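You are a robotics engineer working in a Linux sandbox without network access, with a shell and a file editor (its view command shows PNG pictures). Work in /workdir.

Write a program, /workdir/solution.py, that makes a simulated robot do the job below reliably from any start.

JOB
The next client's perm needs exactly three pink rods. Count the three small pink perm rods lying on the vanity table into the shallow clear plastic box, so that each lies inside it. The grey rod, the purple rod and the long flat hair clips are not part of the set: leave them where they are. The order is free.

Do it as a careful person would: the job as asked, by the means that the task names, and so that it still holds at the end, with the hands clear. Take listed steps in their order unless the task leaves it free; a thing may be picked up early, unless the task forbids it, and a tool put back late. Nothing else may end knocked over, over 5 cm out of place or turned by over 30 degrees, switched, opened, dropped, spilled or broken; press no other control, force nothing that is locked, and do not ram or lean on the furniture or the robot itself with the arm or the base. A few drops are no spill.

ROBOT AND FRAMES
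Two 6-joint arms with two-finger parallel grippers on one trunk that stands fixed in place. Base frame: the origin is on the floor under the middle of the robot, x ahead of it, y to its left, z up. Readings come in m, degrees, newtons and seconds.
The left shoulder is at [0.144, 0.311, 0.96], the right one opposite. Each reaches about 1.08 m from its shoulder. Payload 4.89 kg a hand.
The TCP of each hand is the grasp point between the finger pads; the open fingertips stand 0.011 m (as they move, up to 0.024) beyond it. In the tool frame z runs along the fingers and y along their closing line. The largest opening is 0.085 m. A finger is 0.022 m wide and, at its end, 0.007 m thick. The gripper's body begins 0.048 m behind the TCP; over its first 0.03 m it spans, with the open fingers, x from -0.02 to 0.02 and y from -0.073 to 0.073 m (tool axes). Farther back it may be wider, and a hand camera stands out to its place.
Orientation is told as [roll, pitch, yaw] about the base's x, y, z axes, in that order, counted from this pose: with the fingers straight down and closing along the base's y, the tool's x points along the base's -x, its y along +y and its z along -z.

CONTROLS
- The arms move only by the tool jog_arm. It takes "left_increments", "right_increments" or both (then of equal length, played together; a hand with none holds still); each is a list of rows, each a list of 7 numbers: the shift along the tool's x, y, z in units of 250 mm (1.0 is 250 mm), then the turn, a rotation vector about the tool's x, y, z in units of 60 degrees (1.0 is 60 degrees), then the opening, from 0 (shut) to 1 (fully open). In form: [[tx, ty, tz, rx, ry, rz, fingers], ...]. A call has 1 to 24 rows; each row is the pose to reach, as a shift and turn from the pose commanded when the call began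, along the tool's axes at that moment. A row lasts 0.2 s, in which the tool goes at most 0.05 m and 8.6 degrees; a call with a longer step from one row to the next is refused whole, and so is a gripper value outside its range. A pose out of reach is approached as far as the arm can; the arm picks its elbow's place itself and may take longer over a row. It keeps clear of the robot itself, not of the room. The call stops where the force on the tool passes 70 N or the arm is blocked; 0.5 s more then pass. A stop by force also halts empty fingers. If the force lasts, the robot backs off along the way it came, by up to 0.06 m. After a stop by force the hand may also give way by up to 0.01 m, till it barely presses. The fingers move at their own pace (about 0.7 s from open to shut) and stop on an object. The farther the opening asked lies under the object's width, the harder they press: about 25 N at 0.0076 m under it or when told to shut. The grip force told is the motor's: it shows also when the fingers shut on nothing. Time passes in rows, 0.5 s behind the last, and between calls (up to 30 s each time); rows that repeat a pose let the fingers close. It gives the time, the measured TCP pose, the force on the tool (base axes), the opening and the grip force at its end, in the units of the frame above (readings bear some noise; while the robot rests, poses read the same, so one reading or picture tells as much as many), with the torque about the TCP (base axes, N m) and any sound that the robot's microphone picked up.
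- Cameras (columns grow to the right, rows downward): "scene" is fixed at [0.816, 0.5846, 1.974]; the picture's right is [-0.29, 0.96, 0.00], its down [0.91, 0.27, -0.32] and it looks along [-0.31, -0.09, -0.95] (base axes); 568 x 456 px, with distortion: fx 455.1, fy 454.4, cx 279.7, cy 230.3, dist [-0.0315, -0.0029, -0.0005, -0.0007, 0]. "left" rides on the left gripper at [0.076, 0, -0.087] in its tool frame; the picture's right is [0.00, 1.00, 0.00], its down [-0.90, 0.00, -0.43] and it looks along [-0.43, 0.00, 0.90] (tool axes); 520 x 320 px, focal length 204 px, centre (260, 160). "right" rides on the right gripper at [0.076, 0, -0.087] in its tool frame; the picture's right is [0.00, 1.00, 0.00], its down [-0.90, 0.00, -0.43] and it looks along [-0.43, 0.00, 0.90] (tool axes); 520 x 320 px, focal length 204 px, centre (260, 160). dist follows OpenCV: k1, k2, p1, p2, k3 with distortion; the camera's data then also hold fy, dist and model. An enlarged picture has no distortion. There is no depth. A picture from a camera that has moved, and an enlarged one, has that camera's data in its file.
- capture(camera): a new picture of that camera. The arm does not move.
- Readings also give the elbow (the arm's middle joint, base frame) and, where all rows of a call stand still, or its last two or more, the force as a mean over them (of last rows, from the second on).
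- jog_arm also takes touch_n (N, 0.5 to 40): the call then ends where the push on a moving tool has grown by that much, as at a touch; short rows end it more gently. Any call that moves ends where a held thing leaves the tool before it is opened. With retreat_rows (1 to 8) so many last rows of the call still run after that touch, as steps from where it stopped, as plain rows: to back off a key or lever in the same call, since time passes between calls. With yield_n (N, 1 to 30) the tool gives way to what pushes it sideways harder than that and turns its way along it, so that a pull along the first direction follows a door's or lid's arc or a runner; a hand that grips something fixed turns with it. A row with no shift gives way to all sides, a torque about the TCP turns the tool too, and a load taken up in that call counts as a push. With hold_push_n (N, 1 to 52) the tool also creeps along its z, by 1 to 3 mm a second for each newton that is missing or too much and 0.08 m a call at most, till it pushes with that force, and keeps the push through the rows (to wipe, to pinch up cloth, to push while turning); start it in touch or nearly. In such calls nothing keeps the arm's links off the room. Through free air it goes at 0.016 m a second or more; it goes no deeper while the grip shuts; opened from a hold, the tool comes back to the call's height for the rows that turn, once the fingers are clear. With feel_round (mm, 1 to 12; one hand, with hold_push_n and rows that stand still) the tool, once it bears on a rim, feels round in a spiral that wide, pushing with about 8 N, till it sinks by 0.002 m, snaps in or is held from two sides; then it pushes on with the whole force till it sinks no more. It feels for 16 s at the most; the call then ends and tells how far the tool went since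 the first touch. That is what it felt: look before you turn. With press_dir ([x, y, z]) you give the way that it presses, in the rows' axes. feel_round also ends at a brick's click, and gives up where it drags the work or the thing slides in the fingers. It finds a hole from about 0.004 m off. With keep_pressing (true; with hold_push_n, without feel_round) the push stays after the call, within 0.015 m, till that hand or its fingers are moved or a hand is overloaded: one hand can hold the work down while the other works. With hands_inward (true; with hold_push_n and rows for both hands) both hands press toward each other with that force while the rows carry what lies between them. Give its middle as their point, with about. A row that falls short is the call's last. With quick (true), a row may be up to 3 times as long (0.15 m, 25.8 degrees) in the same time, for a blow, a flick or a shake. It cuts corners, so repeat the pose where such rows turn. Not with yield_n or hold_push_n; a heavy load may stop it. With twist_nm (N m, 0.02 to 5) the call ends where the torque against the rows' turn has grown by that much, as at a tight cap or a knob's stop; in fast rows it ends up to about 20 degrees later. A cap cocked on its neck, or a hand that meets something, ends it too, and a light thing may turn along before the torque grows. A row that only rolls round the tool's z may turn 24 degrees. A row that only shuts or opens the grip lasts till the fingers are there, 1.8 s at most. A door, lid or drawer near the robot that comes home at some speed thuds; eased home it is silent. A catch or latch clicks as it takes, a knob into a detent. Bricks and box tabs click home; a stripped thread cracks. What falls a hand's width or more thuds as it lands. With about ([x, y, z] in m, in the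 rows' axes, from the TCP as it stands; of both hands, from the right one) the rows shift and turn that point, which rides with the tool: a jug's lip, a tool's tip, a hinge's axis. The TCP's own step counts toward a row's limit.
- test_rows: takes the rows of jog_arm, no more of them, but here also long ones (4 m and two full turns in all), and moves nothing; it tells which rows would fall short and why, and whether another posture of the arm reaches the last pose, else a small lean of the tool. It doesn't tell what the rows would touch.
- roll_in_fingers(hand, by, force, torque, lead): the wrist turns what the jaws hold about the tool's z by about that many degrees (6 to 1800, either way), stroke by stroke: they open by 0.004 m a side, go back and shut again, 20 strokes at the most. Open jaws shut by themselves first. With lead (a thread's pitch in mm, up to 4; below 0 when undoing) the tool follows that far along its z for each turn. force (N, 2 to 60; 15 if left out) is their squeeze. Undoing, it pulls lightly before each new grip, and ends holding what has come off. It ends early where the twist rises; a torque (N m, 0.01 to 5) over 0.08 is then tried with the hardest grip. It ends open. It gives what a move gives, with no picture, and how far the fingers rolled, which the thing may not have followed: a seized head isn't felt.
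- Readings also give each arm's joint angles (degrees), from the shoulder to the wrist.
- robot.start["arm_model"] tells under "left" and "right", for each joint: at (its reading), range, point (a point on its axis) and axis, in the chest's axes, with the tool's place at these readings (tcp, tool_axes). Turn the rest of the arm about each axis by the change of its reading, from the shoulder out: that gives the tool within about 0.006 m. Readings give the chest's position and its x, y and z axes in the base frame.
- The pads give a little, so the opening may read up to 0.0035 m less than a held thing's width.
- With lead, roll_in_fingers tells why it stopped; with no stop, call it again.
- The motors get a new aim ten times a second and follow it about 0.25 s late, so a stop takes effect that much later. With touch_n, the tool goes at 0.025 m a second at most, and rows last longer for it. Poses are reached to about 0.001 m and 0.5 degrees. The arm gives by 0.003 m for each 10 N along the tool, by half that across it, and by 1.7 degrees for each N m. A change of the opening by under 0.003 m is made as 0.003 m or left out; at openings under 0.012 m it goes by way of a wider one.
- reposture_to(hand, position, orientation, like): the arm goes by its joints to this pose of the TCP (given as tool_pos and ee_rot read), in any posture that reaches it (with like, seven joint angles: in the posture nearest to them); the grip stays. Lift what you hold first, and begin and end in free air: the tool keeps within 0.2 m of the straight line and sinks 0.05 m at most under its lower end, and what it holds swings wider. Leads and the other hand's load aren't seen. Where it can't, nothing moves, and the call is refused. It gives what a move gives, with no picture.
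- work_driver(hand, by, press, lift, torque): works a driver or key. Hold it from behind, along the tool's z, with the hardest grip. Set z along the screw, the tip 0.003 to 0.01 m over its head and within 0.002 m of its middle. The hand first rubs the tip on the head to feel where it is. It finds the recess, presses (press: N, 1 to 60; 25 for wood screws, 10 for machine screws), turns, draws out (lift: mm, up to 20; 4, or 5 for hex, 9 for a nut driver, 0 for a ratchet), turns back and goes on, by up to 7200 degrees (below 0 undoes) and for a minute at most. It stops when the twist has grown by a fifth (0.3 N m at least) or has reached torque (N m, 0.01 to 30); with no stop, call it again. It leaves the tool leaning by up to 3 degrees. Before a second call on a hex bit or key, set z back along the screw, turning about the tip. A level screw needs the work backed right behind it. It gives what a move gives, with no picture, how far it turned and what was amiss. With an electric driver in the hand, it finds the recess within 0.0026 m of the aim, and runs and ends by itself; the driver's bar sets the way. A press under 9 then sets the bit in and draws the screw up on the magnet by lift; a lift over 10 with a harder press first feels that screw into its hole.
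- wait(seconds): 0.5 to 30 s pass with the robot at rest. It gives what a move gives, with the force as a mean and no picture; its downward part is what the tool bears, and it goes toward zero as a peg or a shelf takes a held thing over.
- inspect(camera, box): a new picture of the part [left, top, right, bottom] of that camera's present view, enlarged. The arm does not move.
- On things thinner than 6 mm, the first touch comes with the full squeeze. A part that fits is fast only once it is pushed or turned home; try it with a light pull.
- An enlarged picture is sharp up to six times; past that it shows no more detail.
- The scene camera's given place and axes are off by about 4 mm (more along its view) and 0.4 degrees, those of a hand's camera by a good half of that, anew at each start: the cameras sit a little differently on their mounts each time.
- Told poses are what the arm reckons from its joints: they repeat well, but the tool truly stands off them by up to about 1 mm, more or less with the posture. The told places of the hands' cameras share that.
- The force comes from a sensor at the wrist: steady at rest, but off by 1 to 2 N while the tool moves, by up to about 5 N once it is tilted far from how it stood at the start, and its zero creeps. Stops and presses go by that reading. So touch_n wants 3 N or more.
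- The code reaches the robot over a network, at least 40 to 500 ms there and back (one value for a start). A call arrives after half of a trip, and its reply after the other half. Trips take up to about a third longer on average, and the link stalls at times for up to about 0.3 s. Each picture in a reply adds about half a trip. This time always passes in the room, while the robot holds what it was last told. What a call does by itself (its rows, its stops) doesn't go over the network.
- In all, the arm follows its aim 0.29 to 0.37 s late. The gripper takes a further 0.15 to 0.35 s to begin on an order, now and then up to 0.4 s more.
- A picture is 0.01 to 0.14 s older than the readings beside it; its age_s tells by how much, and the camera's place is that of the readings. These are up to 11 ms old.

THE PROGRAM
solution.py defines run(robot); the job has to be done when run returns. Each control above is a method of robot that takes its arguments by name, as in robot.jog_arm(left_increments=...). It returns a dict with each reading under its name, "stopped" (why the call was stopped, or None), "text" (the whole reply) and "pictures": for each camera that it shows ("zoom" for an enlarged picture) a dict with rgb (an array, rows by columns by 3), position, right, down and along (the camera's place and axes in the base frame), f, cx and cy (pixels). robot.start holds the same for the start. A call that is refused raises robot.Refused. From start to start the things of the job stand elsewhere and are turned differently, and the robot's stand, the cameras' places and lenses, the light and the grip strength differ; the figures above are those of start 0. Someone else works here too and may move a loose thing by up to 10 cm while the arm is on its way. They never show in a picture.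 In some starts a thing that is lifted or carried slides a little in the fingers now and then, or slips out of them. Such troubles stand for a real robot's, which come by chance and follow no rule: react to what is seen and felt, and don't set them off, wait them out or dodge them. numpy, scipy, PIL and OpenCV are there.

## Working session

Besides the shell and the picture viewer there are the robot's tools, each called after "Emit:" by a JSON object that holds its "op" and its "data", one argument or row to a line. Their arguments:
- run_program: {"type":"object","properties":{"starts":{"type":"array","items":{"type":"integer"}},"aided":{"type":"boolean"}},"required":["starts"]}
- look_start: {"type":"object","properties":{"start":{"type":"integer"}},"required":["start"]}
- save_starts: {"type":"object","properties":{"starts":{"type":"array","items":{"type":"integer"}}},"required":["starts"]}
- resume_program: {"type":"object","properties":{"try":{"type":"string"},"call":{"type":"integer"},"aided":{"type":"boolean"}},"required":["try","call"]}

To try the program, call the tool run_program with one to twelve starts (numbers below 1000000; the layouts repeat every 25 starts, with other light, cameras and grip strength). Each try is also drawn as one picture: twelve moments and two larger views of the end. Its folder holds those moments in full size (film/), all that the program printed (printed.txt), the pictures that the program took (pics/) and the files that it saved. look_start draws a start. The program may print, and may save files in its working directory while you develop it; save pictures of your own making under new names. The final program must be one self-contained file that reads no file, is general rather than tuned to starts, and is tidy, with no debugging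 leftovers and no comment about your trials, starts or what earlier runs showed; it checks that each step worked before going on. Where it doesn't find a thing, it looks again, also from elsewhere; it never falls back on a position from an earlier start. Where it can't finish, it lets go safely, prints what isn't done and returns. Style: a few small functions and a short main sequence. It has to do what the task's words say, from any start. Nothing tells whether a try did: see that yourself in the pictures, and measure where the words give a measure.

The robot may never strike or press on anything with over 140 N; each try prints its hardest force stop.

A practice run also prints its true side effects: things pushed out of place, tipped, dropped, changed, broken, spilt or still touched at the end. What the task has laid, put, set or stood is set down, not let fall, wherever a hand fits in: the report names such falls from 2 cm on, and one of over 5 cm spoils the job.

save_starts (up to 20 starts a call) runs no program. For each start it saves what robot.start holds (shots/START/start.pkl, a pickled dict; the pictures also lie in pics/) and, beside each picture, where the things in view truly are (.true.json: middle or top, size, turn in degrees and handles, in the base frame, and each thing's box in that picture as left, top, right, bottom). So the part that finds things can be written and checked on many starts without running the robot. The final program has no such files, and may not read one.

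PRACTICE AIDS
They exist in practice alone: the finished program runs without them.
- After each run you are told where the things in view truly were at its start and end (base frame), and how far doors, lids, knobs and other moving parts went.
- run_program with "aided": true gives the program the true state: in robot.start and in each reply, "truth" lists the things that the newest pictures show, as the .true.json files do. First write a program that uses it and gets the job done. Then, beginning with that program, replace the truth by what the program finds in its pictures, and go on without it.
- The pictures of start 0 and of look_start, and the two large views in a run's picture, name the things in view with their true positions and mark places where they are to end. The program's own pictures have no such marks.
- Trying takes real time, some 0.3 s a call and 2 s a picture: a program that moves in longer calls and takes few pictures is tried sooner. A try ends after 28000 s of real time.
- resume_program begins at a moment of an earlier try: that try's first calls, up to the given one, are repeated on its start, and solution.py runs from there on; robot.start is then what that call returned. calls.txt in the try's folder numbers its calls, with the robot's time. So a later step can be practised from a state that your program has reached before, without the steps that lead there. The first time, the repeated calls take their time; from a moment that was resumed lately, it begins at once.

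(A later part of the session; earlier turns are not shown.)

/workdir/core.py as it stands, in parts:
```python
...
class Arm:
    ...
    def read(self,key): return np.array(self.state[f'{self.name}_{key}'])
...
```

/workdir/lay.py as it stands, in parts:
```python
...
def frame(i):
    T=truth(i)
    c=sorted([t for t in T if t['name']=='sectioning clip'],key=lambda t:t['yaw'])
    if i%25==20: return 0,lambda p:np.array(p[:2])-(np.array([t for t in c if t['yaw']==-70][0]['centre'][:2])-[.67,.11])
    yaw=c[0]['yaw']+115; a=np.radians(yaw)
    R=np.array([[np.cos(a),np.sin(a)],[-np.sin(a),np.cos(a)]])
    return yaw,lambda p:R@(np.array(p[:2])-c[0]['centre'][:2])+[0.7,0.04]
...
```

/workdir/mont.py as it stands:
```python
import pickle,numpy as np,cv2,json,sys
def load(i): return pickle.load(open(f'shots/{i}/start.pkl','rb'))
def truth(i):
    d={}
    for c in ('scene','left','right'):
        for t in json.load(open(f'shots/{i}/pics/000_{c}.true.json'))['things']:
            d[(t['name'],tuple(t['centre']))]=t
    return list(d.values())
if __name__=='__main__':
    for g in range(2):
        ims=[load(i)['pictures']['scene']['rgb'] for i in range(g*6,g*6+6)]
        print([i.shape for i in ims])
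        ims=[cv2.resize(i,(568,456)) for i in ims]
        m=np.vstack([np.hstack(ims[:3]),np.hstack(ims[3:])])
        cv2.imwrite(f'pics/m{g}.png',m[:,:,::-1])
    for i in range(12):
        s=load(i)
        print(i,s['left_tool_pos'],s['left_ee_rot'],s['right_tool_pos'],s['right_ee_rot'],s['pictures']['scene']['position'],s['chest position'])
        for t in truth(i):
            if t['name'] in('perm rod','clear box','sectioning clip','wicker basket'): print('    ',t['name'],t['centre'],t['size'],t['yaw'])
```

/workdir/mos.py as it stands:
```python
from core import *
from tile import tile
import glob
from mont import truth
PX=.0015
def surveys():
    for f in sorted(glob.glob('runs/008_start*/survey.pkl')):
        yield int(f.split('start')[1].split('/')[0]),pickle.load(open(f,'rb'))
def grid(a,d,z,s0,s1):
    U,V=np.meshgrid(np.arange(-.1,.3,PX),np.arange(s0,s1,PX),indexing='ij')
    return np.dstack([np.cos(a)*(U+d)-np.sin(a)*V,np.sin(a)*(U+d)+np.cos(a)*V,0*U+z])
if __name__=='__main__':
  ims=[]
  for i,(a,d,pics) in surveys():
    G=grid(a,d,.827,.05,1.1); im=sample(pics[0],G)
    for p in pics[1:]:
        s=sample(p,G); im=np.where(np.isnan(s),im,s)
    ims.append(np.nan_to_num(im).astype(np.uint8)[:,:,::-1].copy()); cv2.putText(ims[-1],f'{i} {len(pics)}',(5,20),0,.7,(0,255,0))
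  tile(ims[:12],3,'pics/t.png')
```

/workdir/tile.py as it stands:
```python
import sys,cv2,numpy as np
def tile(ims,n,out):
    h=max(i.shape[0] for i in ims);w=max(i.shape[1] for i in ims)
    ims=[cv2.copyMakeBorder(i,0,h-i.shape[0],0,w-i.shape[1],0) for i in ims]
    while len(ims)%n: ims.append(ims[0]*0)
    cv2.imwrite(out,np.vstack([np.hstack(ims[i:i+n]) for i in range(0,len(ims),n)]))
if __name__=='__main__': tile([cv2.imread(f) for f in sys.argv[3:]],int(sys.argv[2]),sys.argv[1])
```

View /workdir/pics/t.png

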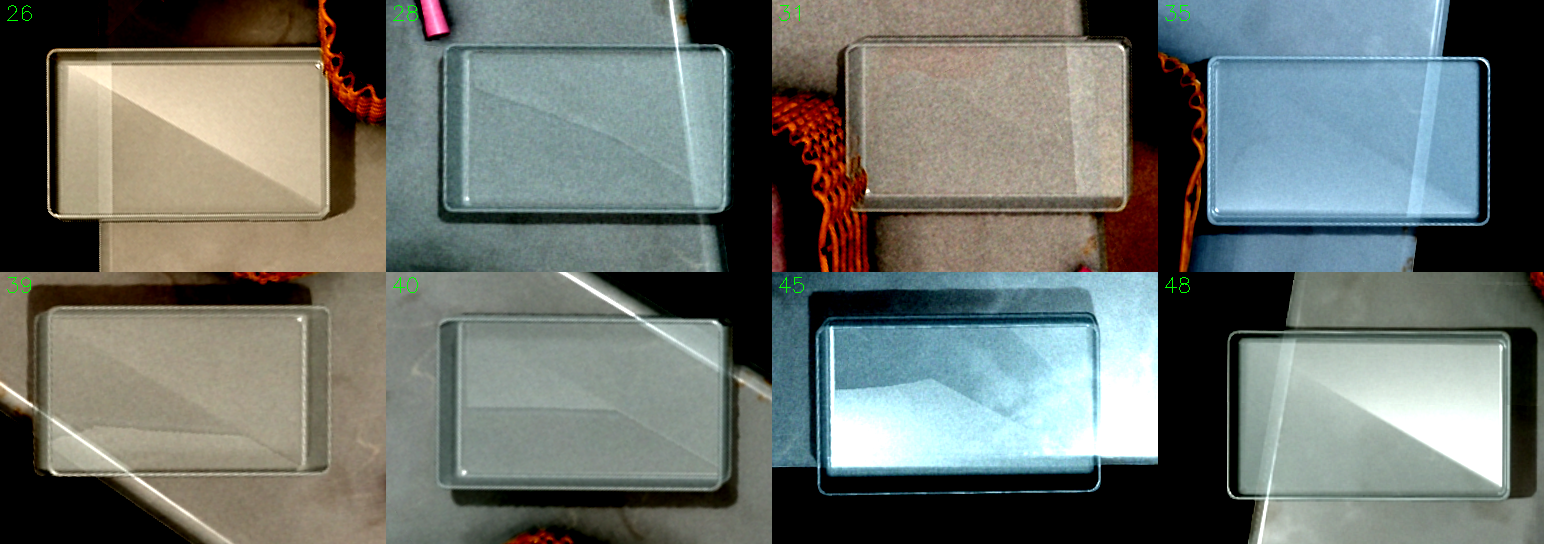

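```bash
cd /workdir; cat > main.py <<'E'
"""Count the three pink perm rods into the clear box.

Each round: survey the table with the scene camera, plan a grasp and a spot in the box,
check both from close by with the hand's camera, and move one rod. The last survey is
the proof that three rods lie in the box.

Places are in the table's frame: the origin lies on the front edge of the top, x runs
toward the mirror, y along the edge and z up. Units are metres and radians.
"""
from collections import namedtuple
from itertools import product

import cv2
import numpy as np
from scipy.spatial.transform import Rotation

RODS_WANTED = 3
MAX_ROUNDS = 14

TABLE_HEIGHT = 0.82
CABINET_DEPTH = 0.16        # the cabinets at the table's ends, with their doors, begin here
CLUTTER_DEPTH = 0.225       # boxes, pots and bottles line the back of the table from here on
LANE_DEPTH = 0.08           # rods travel along this line, clear of the edge and the clutter
ROD_LENGTH, ROD_RADIUS, CLIP_LENGTH = 0.08, 0.007, 0.10
BOX_HALF, BOX_HEIGHT, BOX_FLOOR = np.array([0.0985, 0.0585]), 0.035, 0.002

FULL_OPENING = 0.085
TIP_GAP = 0.0015            # kept between the fingertips and what is under them
HOVER = 0.046               # height of fingertips and carried rod over the table
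MIN_SLACK = 0.003           # the arm is never stretched to within this of its full reach
MAX_ROLL = np.radians(171)

CELL = 0.0015               # cell size of the views from above
DEPTHS = np.arange(-0.15, 0.32, CELL)
UP = np.array([0.0, 0.0, 1.0])
DOWN = np.diag([-1.0, 1.0, -1.0])

Thing = namedtuple("Thing", "centre angle")
Frame = namedtuple("Frame", "origin axes")
Grasp = namedtuple("Grasp", "skew roll max_roll turn offset width opening cost")
Survey = namedtuple("Survey", "view box inside outside")


# ---------------------------------------------------------------- geometry

def unit(v):
    return v / np.linalg.norm(v, axis=-1, keepdims=True)


def dot(a, b):
    return (a * b).sum(-1)


def spin(axis, angle):
    """Rotation matrices about the x, y or z axis, for an array of angles."""
    vectors = np.multiply.outer(angle, np.eye(3)["xyz".index(axis)])
    return Rotation.from_rotvec(vectors.reshape(-1, 3)).as_matrix().reshape(vectors.shape + (3,))


def line_angle(angle):
    """An angle between two undirected lines, brought into -90 to 90 degrees."""
    return (angle + np.pi / 2) % np.pi - np.pi / 2


def to_local(thing, points):
    return (points - thing.centre) @ spin("z", thing.angle)[:2, :2]


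def from_local(thing, points):
    return thing.centre + points @ spin("z", thing.angle)[:2, :2].T


def outline(thing, half):
    return from_local(thing, np.array([[1, 1], [1, -1], [-1, -1], [-1, 1]]) * half)


def apart(a, b):
    return np.linalg.norm(a.centre - b.centre)


def lies_in(box, rod):
    ends = to_local(box, outline(rod, [ROD_LENGTH / 2, 0]))
    return (abs(ends) < BOX_HALF + 0.002).all() and (abs(ends.mean(0)) < BOX_HALF - 0.003).all()


# ---------------------------------------------------------------- pictures

def project(picture, points):
    rays = points - picture["position"]
    depth = np.maximum(rays @ picture["along"], 1e-3)
    x, y = rays @ picture["right"] / depth, rays @ picture["down"] / depth
    k1, k2, p1, p2, k3 = picture.get("dist", np.zeros(5))
    r = np.minimum(x * x + y * y, 2.0)
    gain = 1 + r * (k1 + r * (k2 + r * k3))
    u = x * gain + 2 * p1 * x * y + p2 * (r + 2 * x * x)
    v = y * gain + 2 * p2 * x * y + p1 * (r + 2 * y * y)
    return np.stack([picture["f"] * u + picture["cx"],
                     picture.get("fy", picture["f"]) * v + picture["cy"]], -1)


def sample(picture, points):
    """The colours seen at a grid of points; NaN where the picture does not show them."""
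    pixels = project(picture, points).astype(np.float32) - 0.5
    return cv2.remap(picture["rgb"].astype(np.float32), pixels[..., 0], pixels[..., 1],
                     cv2.INTER_LINEAR, borderValue=(np.nan,) * 3)


def in_frame(picture, frame):
    axes = {key: picture[key] @ frame.axes for key in ("right", "down", "along")}
    return {**picture, **axes, "position": (picture["position"] - frame.origin) @ frame.axes}


def disc(diameter):
    return cv2.getStructuringElement(cv2.MORPH_ELLIPSE, (int(diameter / CELL) | 1,) * 2)


class View:
    """One camera's pictures redrawn from straight above on a level plane.

    Brightness, redness and blueness are logarithms relative to the bare table, which
    takes out exposure and colour cast.
    """

    def __init__(self, pictures, height, span):
        self.eye = pictures[0]["position"]
        self.xy = np.dstack(np.meshgrid(DEPTHS, np.arange(*span, CELL), indexing="ij"))
        self.x, self.y = self.xy[..., 0], self.xy[..., 1]
        points = np.dstack([self.xy, np.full_like(self.x, height)])
        rgb = np.full(points.shape, np.nan, np.float32)
        for picture in pictures:
            part = sample(picture, points)
            rgb = np.where(np.isnan(part), rgb, part)
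        self.seen = ~np.isnan(rgb[..., 0])
        logs = np.log(np.nan_to_num(rgb) + 15)
        strip = logs[self.seen & (self.x > 0.02) & (self.x < CABINET_DEPTH)]
        if len(strip):
            logs -= np.median(strip[strip[:, 2] >= np.percentile(strip[:, 2], 30)], axis=0)
        logs *= self.seen[..., None]
        self.bright = logs.mean(2)
        self.red = cv2.GaussianBlur(logs[..., 0] - logs[..., 1], (0, 0), 0.7)
        self.blue = cv2.GaussianBlur(logs[..., 2] - logs[..., 1], (0, 0), 0.7)
        self.grey = self.seen & (abs(self.red) < 0.1) & (abs(self.blue) < 0.13) & (self.bright > -0.7)
        self.pink = (self.red > 0.1) & (self.blue > -0.02) & (self.blue < 0.95 * self.red)

    def within(self, thing, half):
        return (abs(to_local(thing, self.xy)) < half).all(2)


# ---------------------------------------------------------------- finding things

def find_table(picture):
    """The table's frame, from the longest straight step up to a pale grey top, or None."""
    depth, side = np.meshgrid(np.arange(0.15, 1.0, 0.004), np.arange(-1.3, 1.3, 0.015), indexing="ij")

    def best_edge(angle):
        rgb = sample(picture, np.dstack([depth, side, 0 * depth + TABLE_HEIGHT]) @ spin("z", angle).T)
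        pale = rgb[..., 2] - np.ptp(rgb, axis=2)
        steps = [pale[k:len(pale) - 34 + k] - pale[:-34] for k in (4, 10, 18, 26, 34)]
        step = np.clip(np.minimum(steps[0], np.median(steps[1:], axis=0)), -20, 60)
        score = np.convolve(np.nansum(step, axis=1), np.ones(3), "same")
        return score.max(), angle, depth[score.argmax() + 2, 0]

    rough = max(map(best_edge, np.radians(np.arange(-90, 90, 1.5))))[1]
    score, angle, distance = max(map(best_edge, rough + np.radians(np.arange(-1.25, 1.3, 0.25))))
    axes = spin("z", angle)
    return Frame(axes @ [distance, 0, TABLE_HEIGHT], axes) if score > 4500 else None


def fit_bar(pink, xy, eye):
    """The rod or the longer clip that best explains the pink cells: (thing, length, is_rod)."""
    steps = np.arange(-40, 41) * CELL
    cells = np.dstack(np.meshgrid(steps, steps, indexing="ij"))
    slant = (xy[pink].mean(0) - eye[:2]) / eye[2]
    fits = []
    for angle in np.radians(np.arange(0, 180, 4)):
        along, across = abs(to_local(Thing(0, angle), cells)).transpose(2, 0, 1)
        stretch = abs(slant @ [np.cos(angle), np.sin(angle)]) * ROD_RADIUS
        for length, is_rod in ((ROD_LENGTH + 2 * stretch, True), (CLIP_LENGTH + stretch, False)):
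            core = np.clip(np.minimum(0.004 - across, length / 2 - along) / CELL + 0.5, 0, 1)
            flank = (along < length / 2) & (across > 0.01) & (across < 0.015)
            score = cv2.filter2D(pink.astype(np.float32), -1, 2 * core - flank,
                                 borderType=cv2.BORDER_CONSTANT) - core.sum()
            fits.append((score.max(), angle, score.argmax(), length, is_rod))
    _, angle, cell, length, is_rod = max(fits)
    bar = Thing(xy.reshape(-1, 2)[cell], angle)
    for _ in range(2):
        own = xy[pink & (abs(to_local(bar, xy)) < [length / 2 + 0.005, 0.0105]).all(2)]
        if len(own) > 20:
            axis = np.linalg.eigh(np.cov(own.T))[1][:, 1]
            bar = Thing(own.mean(0), np.arctan2(axis[1], axis[0]))
    return bar, length, is_rod


def find_rods(view):
    """The pink rods: pink bars of a rod's length that lie, wholly in sight, on grey ground."""
    count, labels, stats, _ = cv2.connectedComponentsWithStats(view.pink.astype(np.uint8))
    least = 0.5 * ROD_LENGTH * ROD_RADIUS * 2 / CELL ** 2
    rods = []
    for label in np.flatnonzero(stats[1:, cv2.CC_STAT_AREA] > least) + 1:
        left, top, width, height = stats[label, :4]
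        crop = np.s_[top:top + height, left:left + width]
        pink, xy = labels[crop] == label, view.xy[crop]
        for _ in range(5):
            if pink.sum() < least:
                break
            bar, length, is_rod = fit_bar(pink, xy, view.eye)
            pink &= (abs(to_local(bar, xy)) > [length / 2 + 0.002, 0.009]).any(2)
            if is_rod and looks_like_rod(view, bar, length):
                rods.append(bar)
    return rods


def looks_like_rod(view, bar, length):
    if not -0.06 < bar.centre[0] < DEPTHS[-1] - 0.05:
        return False
    core = view.within(bar, [length / 2 - 0.003, 0.003])
    ring = view.within(bar, [length / 2 + 0.02, 0.025]) & ~view.within(bar, [length / 2 + 0.004, 0.012])
    in_sight = view.seen[view.within(bar, [length / 2 + 0.005, 0.003])].all()
    return in_sight and view.pink[core].mean() > 0.8 and view.grey[ring & view.seen].mean() > 0.3


def find_box(view):
    """The box whose rim best matches thin bright lines in a view at the rim's height, or None."""
    smooth = cv2.GaussianBlur(view.bright, (0, 0), 1.0)
    xx, xy, yy = (cv2.Sobel(smooth, cv2.CV_32F, dx, 2 - dx, scale=0.25) for dx in (0, 1, 2))
    valid = cv2.erode((view.seen & ~view.pink).astype(np.uint8), disc(0.008))
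    if not (valid & view.grey).any():
        return None
    noise = 2.5 * np.median(abs(xx[(valid & view.grey) > 0])) + 0.001
    steps = np.arange(-78, 79) * CELL
    cells = np.dstack(np.meshgrid(steps, steps, indexing="ij"))
    possible = (view.x > -0.005) & (view.x < CLUTTER_DEPTH - 0.02)

    def best_fit(angle, blur):
        local, score = abs(to_local(Thing(0, angle), cells)), 0
        for side, normal in enumerate((angle, angle + np.pi / 2)):
            c, s = np.cos(normal), np.sin(normal)
            ridge = -(c * c * xx + 2 * c * s * xy + s * s * yy)
            evidence = (np.clip(ridge / (abs(ridge) + noise), -0.3, 1) - 0.1) * valid
            line = np.exp(-0.5 * ((local[..., side] - BOX_HALF[side]) / blur) ** 2)
            line *= local[..., 1 - side] < BOX_HALF[1 - side] - 0.006
            score = score + cv2.filter2D(evidence.astype(np.float32), -1, line / (2 * line.sum()),
                                         borderType=cv2.BORDER_CONSTANT)
        score = np.where(possible, score, -1)
        return score.max(), angle, score.argmax()

    rough = sorted(best_fit(angle, 0.001) for angle in np.radians(np.arange(0, 180, 2)))[-2:]
    score, angle, cell = max(best_fit(fit[1] + step, 0.0007) for fit in rough
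                             for step in np.radians([-1, -0.5, 0, 0.5, 1]))
    find_box.score = score
    return Thing(view.xy.reshape(-1, 2)[cell], angle) if score > 0.15 else None
E
cat > tper.py <<'E'
from main import *
import pickle,glob,time,sys
from mont import truth
from mos import surveys
def local(frame,t):
    c=(np.array(t['centre'])-frame.origin)@frame.axes
    return Thing(c[:2],np.radians(t['yaw'])-np.arctan2(frame.axes[1,0],frame.axes[0,0]))
if __name__=='__main__':
  for i,(a,d,pics) in surveys():
    fr=find_table(pics[0]); P=[in_frame(p,fr) for p in pics]
    T=truth(i); tr=[local(fr,t) for t in T if t['name']=='perm rod'][:3]; tb=[local(fr,t) for t in T if t['name']=='clear box'][0]
    t0=time.time(); v=View(P,ROD_RADIUS,(-.3,1.3)); rods=find_rods(v); t1=time.time()
    b=find_box(View(P,BOX_HEIGHT,(-.3,1.3))); t2=time.time()
    E=[]
    for r in rods:
        t=min(tr,key=lambda t:apart(t,r)); E.append([*(r.centre-t.centre)*1e3,np.degrees(line_angle(r.angle-t.angle))])
    E=np.array(E)
    print(i,len(rods),E.round(1).tolist(),'box',None if b is None else (((b.centre-tb.centre)*1e3-E[:,:2].mean(0)).round(1),np.degrees(line_angle(b.angle-tb.angle)).round(1)),round(find_box.score,2),round(t1-t0,1),round(t2-t1,1))
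E
python3 tper.py
```

```text
26 3 [[-1.1, 4.5, 0.9], [-4.5, 2.4, 0.7], [-2.1, 3.5, 0.2]] box (array([-0.9, -0.9]), np.float64(0.2)) 0.61 1.4 3.7
28 4 [[-4.5, -3.8, -0.4], [-2.8, -4.9, -0.1], [-4.5, -4.9, 0.3], [191.0, -17.7, 15.4]] box (array([-49.8,   2.4]), np.float64(-0.2)) 0.69 1.4 3.7
29 4 [[-3.0, 0.9, 0.5], [0.2, -1.0, -0.2], [-0.6, 0.3, 0.7], [178.6, -20.8, -25.4]] box (array([-45.8,   4.4]), np.float64(0.2)) 0.74 1.6 3.6
31 3 [[-14.7, -4.6, -0.1], [-12.3, -0.8, 0.5], [-14.0, 0.1, 0.6]] box (array([ -3.8, -13.4]), np.float64(0.7)) 0.46 1.5 3.8
32 4 [[8.1, -0.2, -0.2], [8.7, 0.2, 0.2], [9.4, 0.4, -0.9], [193.8, 3.9, 22.6]] box (array([-47.1,  -2.4]), np.float64(-0.2)) 0.69 1.5 3.7
33 4 [[-1.7, -8.4, -1.2], [0.8, -6.7, 0.1], [1.6, -6.5, 0.5], [214.4, 7.2, -6.2]] box (array([-55.7,  -1.8]), np.float64(0.5)) 0.74 1.5 3.9
35 3 [[2.1, 3.7, 0.1], [2.7, 4.5, 0.3], [2.5, 5.3, 0.3]] box (array([-0.7, -0.8]), np.float64(-0.3)) 0.68 1.4 3.7
39 3 [[8.9, 8.9, 0.2], [10.1, 10.7, 0.3], [10.3, 10.9, 0.9]] box (array([-1.6, -0.8]), np.float64(0.3)) 0.66 1.7 3.8
40 3 [[-1.1, -0.6, 0.1], [-2.2, -4.5, 0.1], [-1.7, -5.2, -0.4]] box (array([-0.2,  0.4]), np.float64(-0.8)) 0.64 1.6 3.7
42 4 [[-1.5, -3.6, 0.3], [-0.3, -0.5, 0.2], [-1.2, 0.5, 0.9], [231.1, -79.5, 3.9]] box (array([-57.2,  18.6]), np.float64(0.0)) 0.67 1.3 3.6
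45 3 [[1.4, 6.3, 0.7], [-2.5, 5.4, 0.2], [0.7, 6.2, 0.3]] box (array([-0.3,  6.7]), np.float64(0.2)) 0.61 1.4 3.5
48 3 [[14.5, -3.4, 0.4], [14.1, -3.3, 0.8], [12.8, -3.4, 0.1]] box (array([-1.6, -0.1]), np.float64(-0.3)) 0.72 1.5 3.6
```

```bash
cd /workdir; python3 - <<'E'
s=open('main.py').read()
a=s.index('def find_box(view):')
s=s[:a]+'''def bright_lines(view):
    """A function of a direction: how clearly each cell lies on a thin bright line across it."""
    smooth = cv2.GaussianBlur(view.bright, (0, 0), SIG)
    xx, xy, yy = (cv2.Sobel(smooth, cv2.CV_32F, dx, 2 - dx, scale=0.25) for dx in (0, 1, 2))
    valid = cv2.erode((view.seen & ~view.pink).astype(np.uint8), disc(0.008)) > 0
    noise = NZ * np.median(np.append(abs(xx[valid & view.bare]), 0)) + 0.001

    def evidence(normal):
        c, s = np.cos(normal), np.sin(normal)
        ridge = -(c * c * xx + 2 * c * s * xy + s * s * yy)
        return ((np.clip(ridge / (abs(ridge) + noise), -0.3, 1) - 0.1) * valid).astype(np.float32)

    return evidence

SIG,NZ,WF,INS=1.0,2.5,0.4,0.003
def find_box(pictures, span):
    """The box whose rim and floor best match thin bright lines in the pictures, or None."""
    rim, floor = View(pictures, BOX_HEIGHT, span), View(pictures, BOX_FLOOR, span)
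    levels = (bright_lines(rim), BOX_HALF, 1.0), (bright_lines(floor), BOX_HALF - INS, WF)
    steps = np.arange(-78, 79) * CELL
    cells = np.dstack(np.meshgrid(steps, steps, indexing="ij"))
    possible = (rim.x > -0.005) & (rim.x < CLUTTER_DEPTH - 0.02)

    def best_fit(angle):
        local, score = abs(to_local(Thing(0, angle), cells)), 0
        for (evidence, half, weight), side in product(levels, (0, 1)):
            line = np.exp(-0.5 * ((local[..., side] - half[side]) / 0.0009) ** 2)
            line *= local[..., 1 - side] < half[1 - side] - 0.006
            score = score + cv2.filter2D(evidence(angle + side * np.pi / 2), -1,
                                         weight * line / (2 * line.sum()), borderType=cv2.BORDER_CONSTANT)
        score = np.where(possible, score, -1)
        find_box.map=score
        return score.max(), angle, score.argmax()

    rough = sorted(map(best_fit, np.radians(np.arange(0, 180, 2.5))))[-2:]
    score, angle, cell = max(best_fit(fit[1] + step) for fit in rough
                             for step in np.radians([-1, -0.5, 0, 0.5, 1]))
    find_box.score = score; find_box.fit=best_fit; find_box.xy=rim.xy
    return Thing(rim.xy.reshape(-1, 2)[cell], angle) if score > 0.15 else None
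'''
s=s.replace('''        self.grey = self.seen & (abs(self.red) < 0.1) & (abs(self.blue) < 0.13) & (self.bright > -0.7)
''','''        grey = self.seen & (abs(self.red) < 0.1) & (abs(self.blue) < 0.13) & (self.bright > -0.7)
        labels = cv2.connectedComponents(cv2.morphologyEx(grey.astype(np.uint8), cv2.MORPH_OPEN, disc(0.004)))[1]
        self.bare = grey & np.isin(labels, labels[(labels > 0) & (self.x < CABINET_DEPTH)])
''').replace('view.grey[ring','view.bare[ring').replace('on grey ground','on the bare table')
open('main.py','w').write(s)
s=open('tper.py').read()
s=s.replace("find_box(View(P,BOX_HEIGHT,(-.3,1.3)))","find_box(P,(-.3,1.3))")
open('tper.py','w').write(s)
E
cat > tbox.py <<'E'
import main
from tper import *
D=[]
for i,(a,d,pics) in surveys():
    fr=find_table(pics[0]); P=[in_frame(p,fr) for p in pics]
    T=truth(i); tr=[local(fr,t) for t in T if t['name']=='perm rod'][:3]; tb=[local(fr,t) for t in T if t['name']=='clear box'][0]
    rods=find_rods(View(P,ROD_RADIUS,(-.3,1.3)))
    if len(rods)!=3: print(i,len(rods))
    e=np.median([r.centre-min(tr,key=lambda t:apart(t,r)).centre for r in rods],0)
    D.append((i,P,Thing(tb.centre+e,tb.angle)))
for cfg in [(1,2.5,0,.003),(1,2.5,.4,.003),(1,2.5,.4,.005),(1,2.5,.4,.001),(.6,2.5,.4,.003),(.6,4,.4,.003),(1,2.5,.7,.003)]:
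    main.SIG,main.NZ,main.WF,main.INS=cfg; out=[]
    for i,P,tb in D:
        b=find_box(P,(tb.centre[1]-.2,tb.centre[1]+.2)); find_box.fit(b.angle)
        dd=np.linalg.norm(find_box.xy-tb.centre,axis=2); m=find_box.map
        out.append(f'{apart(b,tb)*1e3:.0f}:{m[dd<.004].max():.2f}/{m[dd>.007].max():.2f}')
    print(cfg,*out)
E
python3 tbox.py
```

```text
(1, 2.5, 0, 0.003) 1:0.57/0.53 1:0.64/0.53 1:0.65/0.46 16:0.38/0.45 1:0.62/0.44 3:0.68/0.48 1:0.59/0.53 3:0.61/0.58 3:0.61/0.58 1:0.60/0.49 2:0.55/0.55 2:0.60/0.55
(1, 2.5, 0.4, 0.003) 1:0.77/0.73 1:0.73/0.64 1:0.70/0.48 5:0.53/0.50 1:0.71/0.52 3:0.81/0.57 2:0.69/0.58 3:0.73/0.63 3:0.75/0.67 2:0.77/0.61 7:0.59/0.66 7:0.57/0.63
(1, 2.5, 0.4, 0.005) 2:0.69/0.65 1:0.76/0.57 1:0.78/0.49 4:0.51/0.47 1:0.76/0.51 3:0.91/0.60 2:0.71/0.64 18:0.54/0.58 1:0.67/0.61 1:0.74/0.61 3:0.68/0.58 2:0.78/0.75
(1, 2.5, 0.4, 0.001) 9:0.62/0.65 1:0.74/0.65 1:0.67/0.50 5:0.40/0.44 1:0.62/0.53 2:0.84/0.60 2:0.69/0.58 3:0.81/0.66 3:0.78/0.65 2:0.70/0.55 6:0.54/0.59 7:0.58/0.64
(0.6, 2.5, 0.4, 0.003) 1:0.63/0.57 1:0.59/0.47 1:0.62/0.38 5:0.38/0.32 1:0.65/0.52 3:0.60/0.47 1:0.61/0.49 3:0.58/0.51 18:0.54/0.55 2:0.60/0.49 6:0.48/0.47 6:0.55/0.52
(0.6, 4, 0.4, 0.003) 1:0.61/0.52 1:0.52/0.40 1:0.55/0.33 5:0.32/0.25 1:0.58/0.44 3:0.57/0.42 1:0.57/0.45 3:0.52/0.46 18:0.47/0.49 2:0.56/0.43 6:0.43/0.40 6:0.52/0.46
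(1, 2.5, 0.7, 0.003) 1:0.92/0.89 1:0.81/0.72 1:0.73/0.54 5:0.63/0.55 1:0.78/0.59 3:0.93/0.69 2:0.79/0.65 3:0.81/0.66 1:0.85/0.75 2:0.90/0.71 7:0.62/0.74 6:0.56/0.70
```

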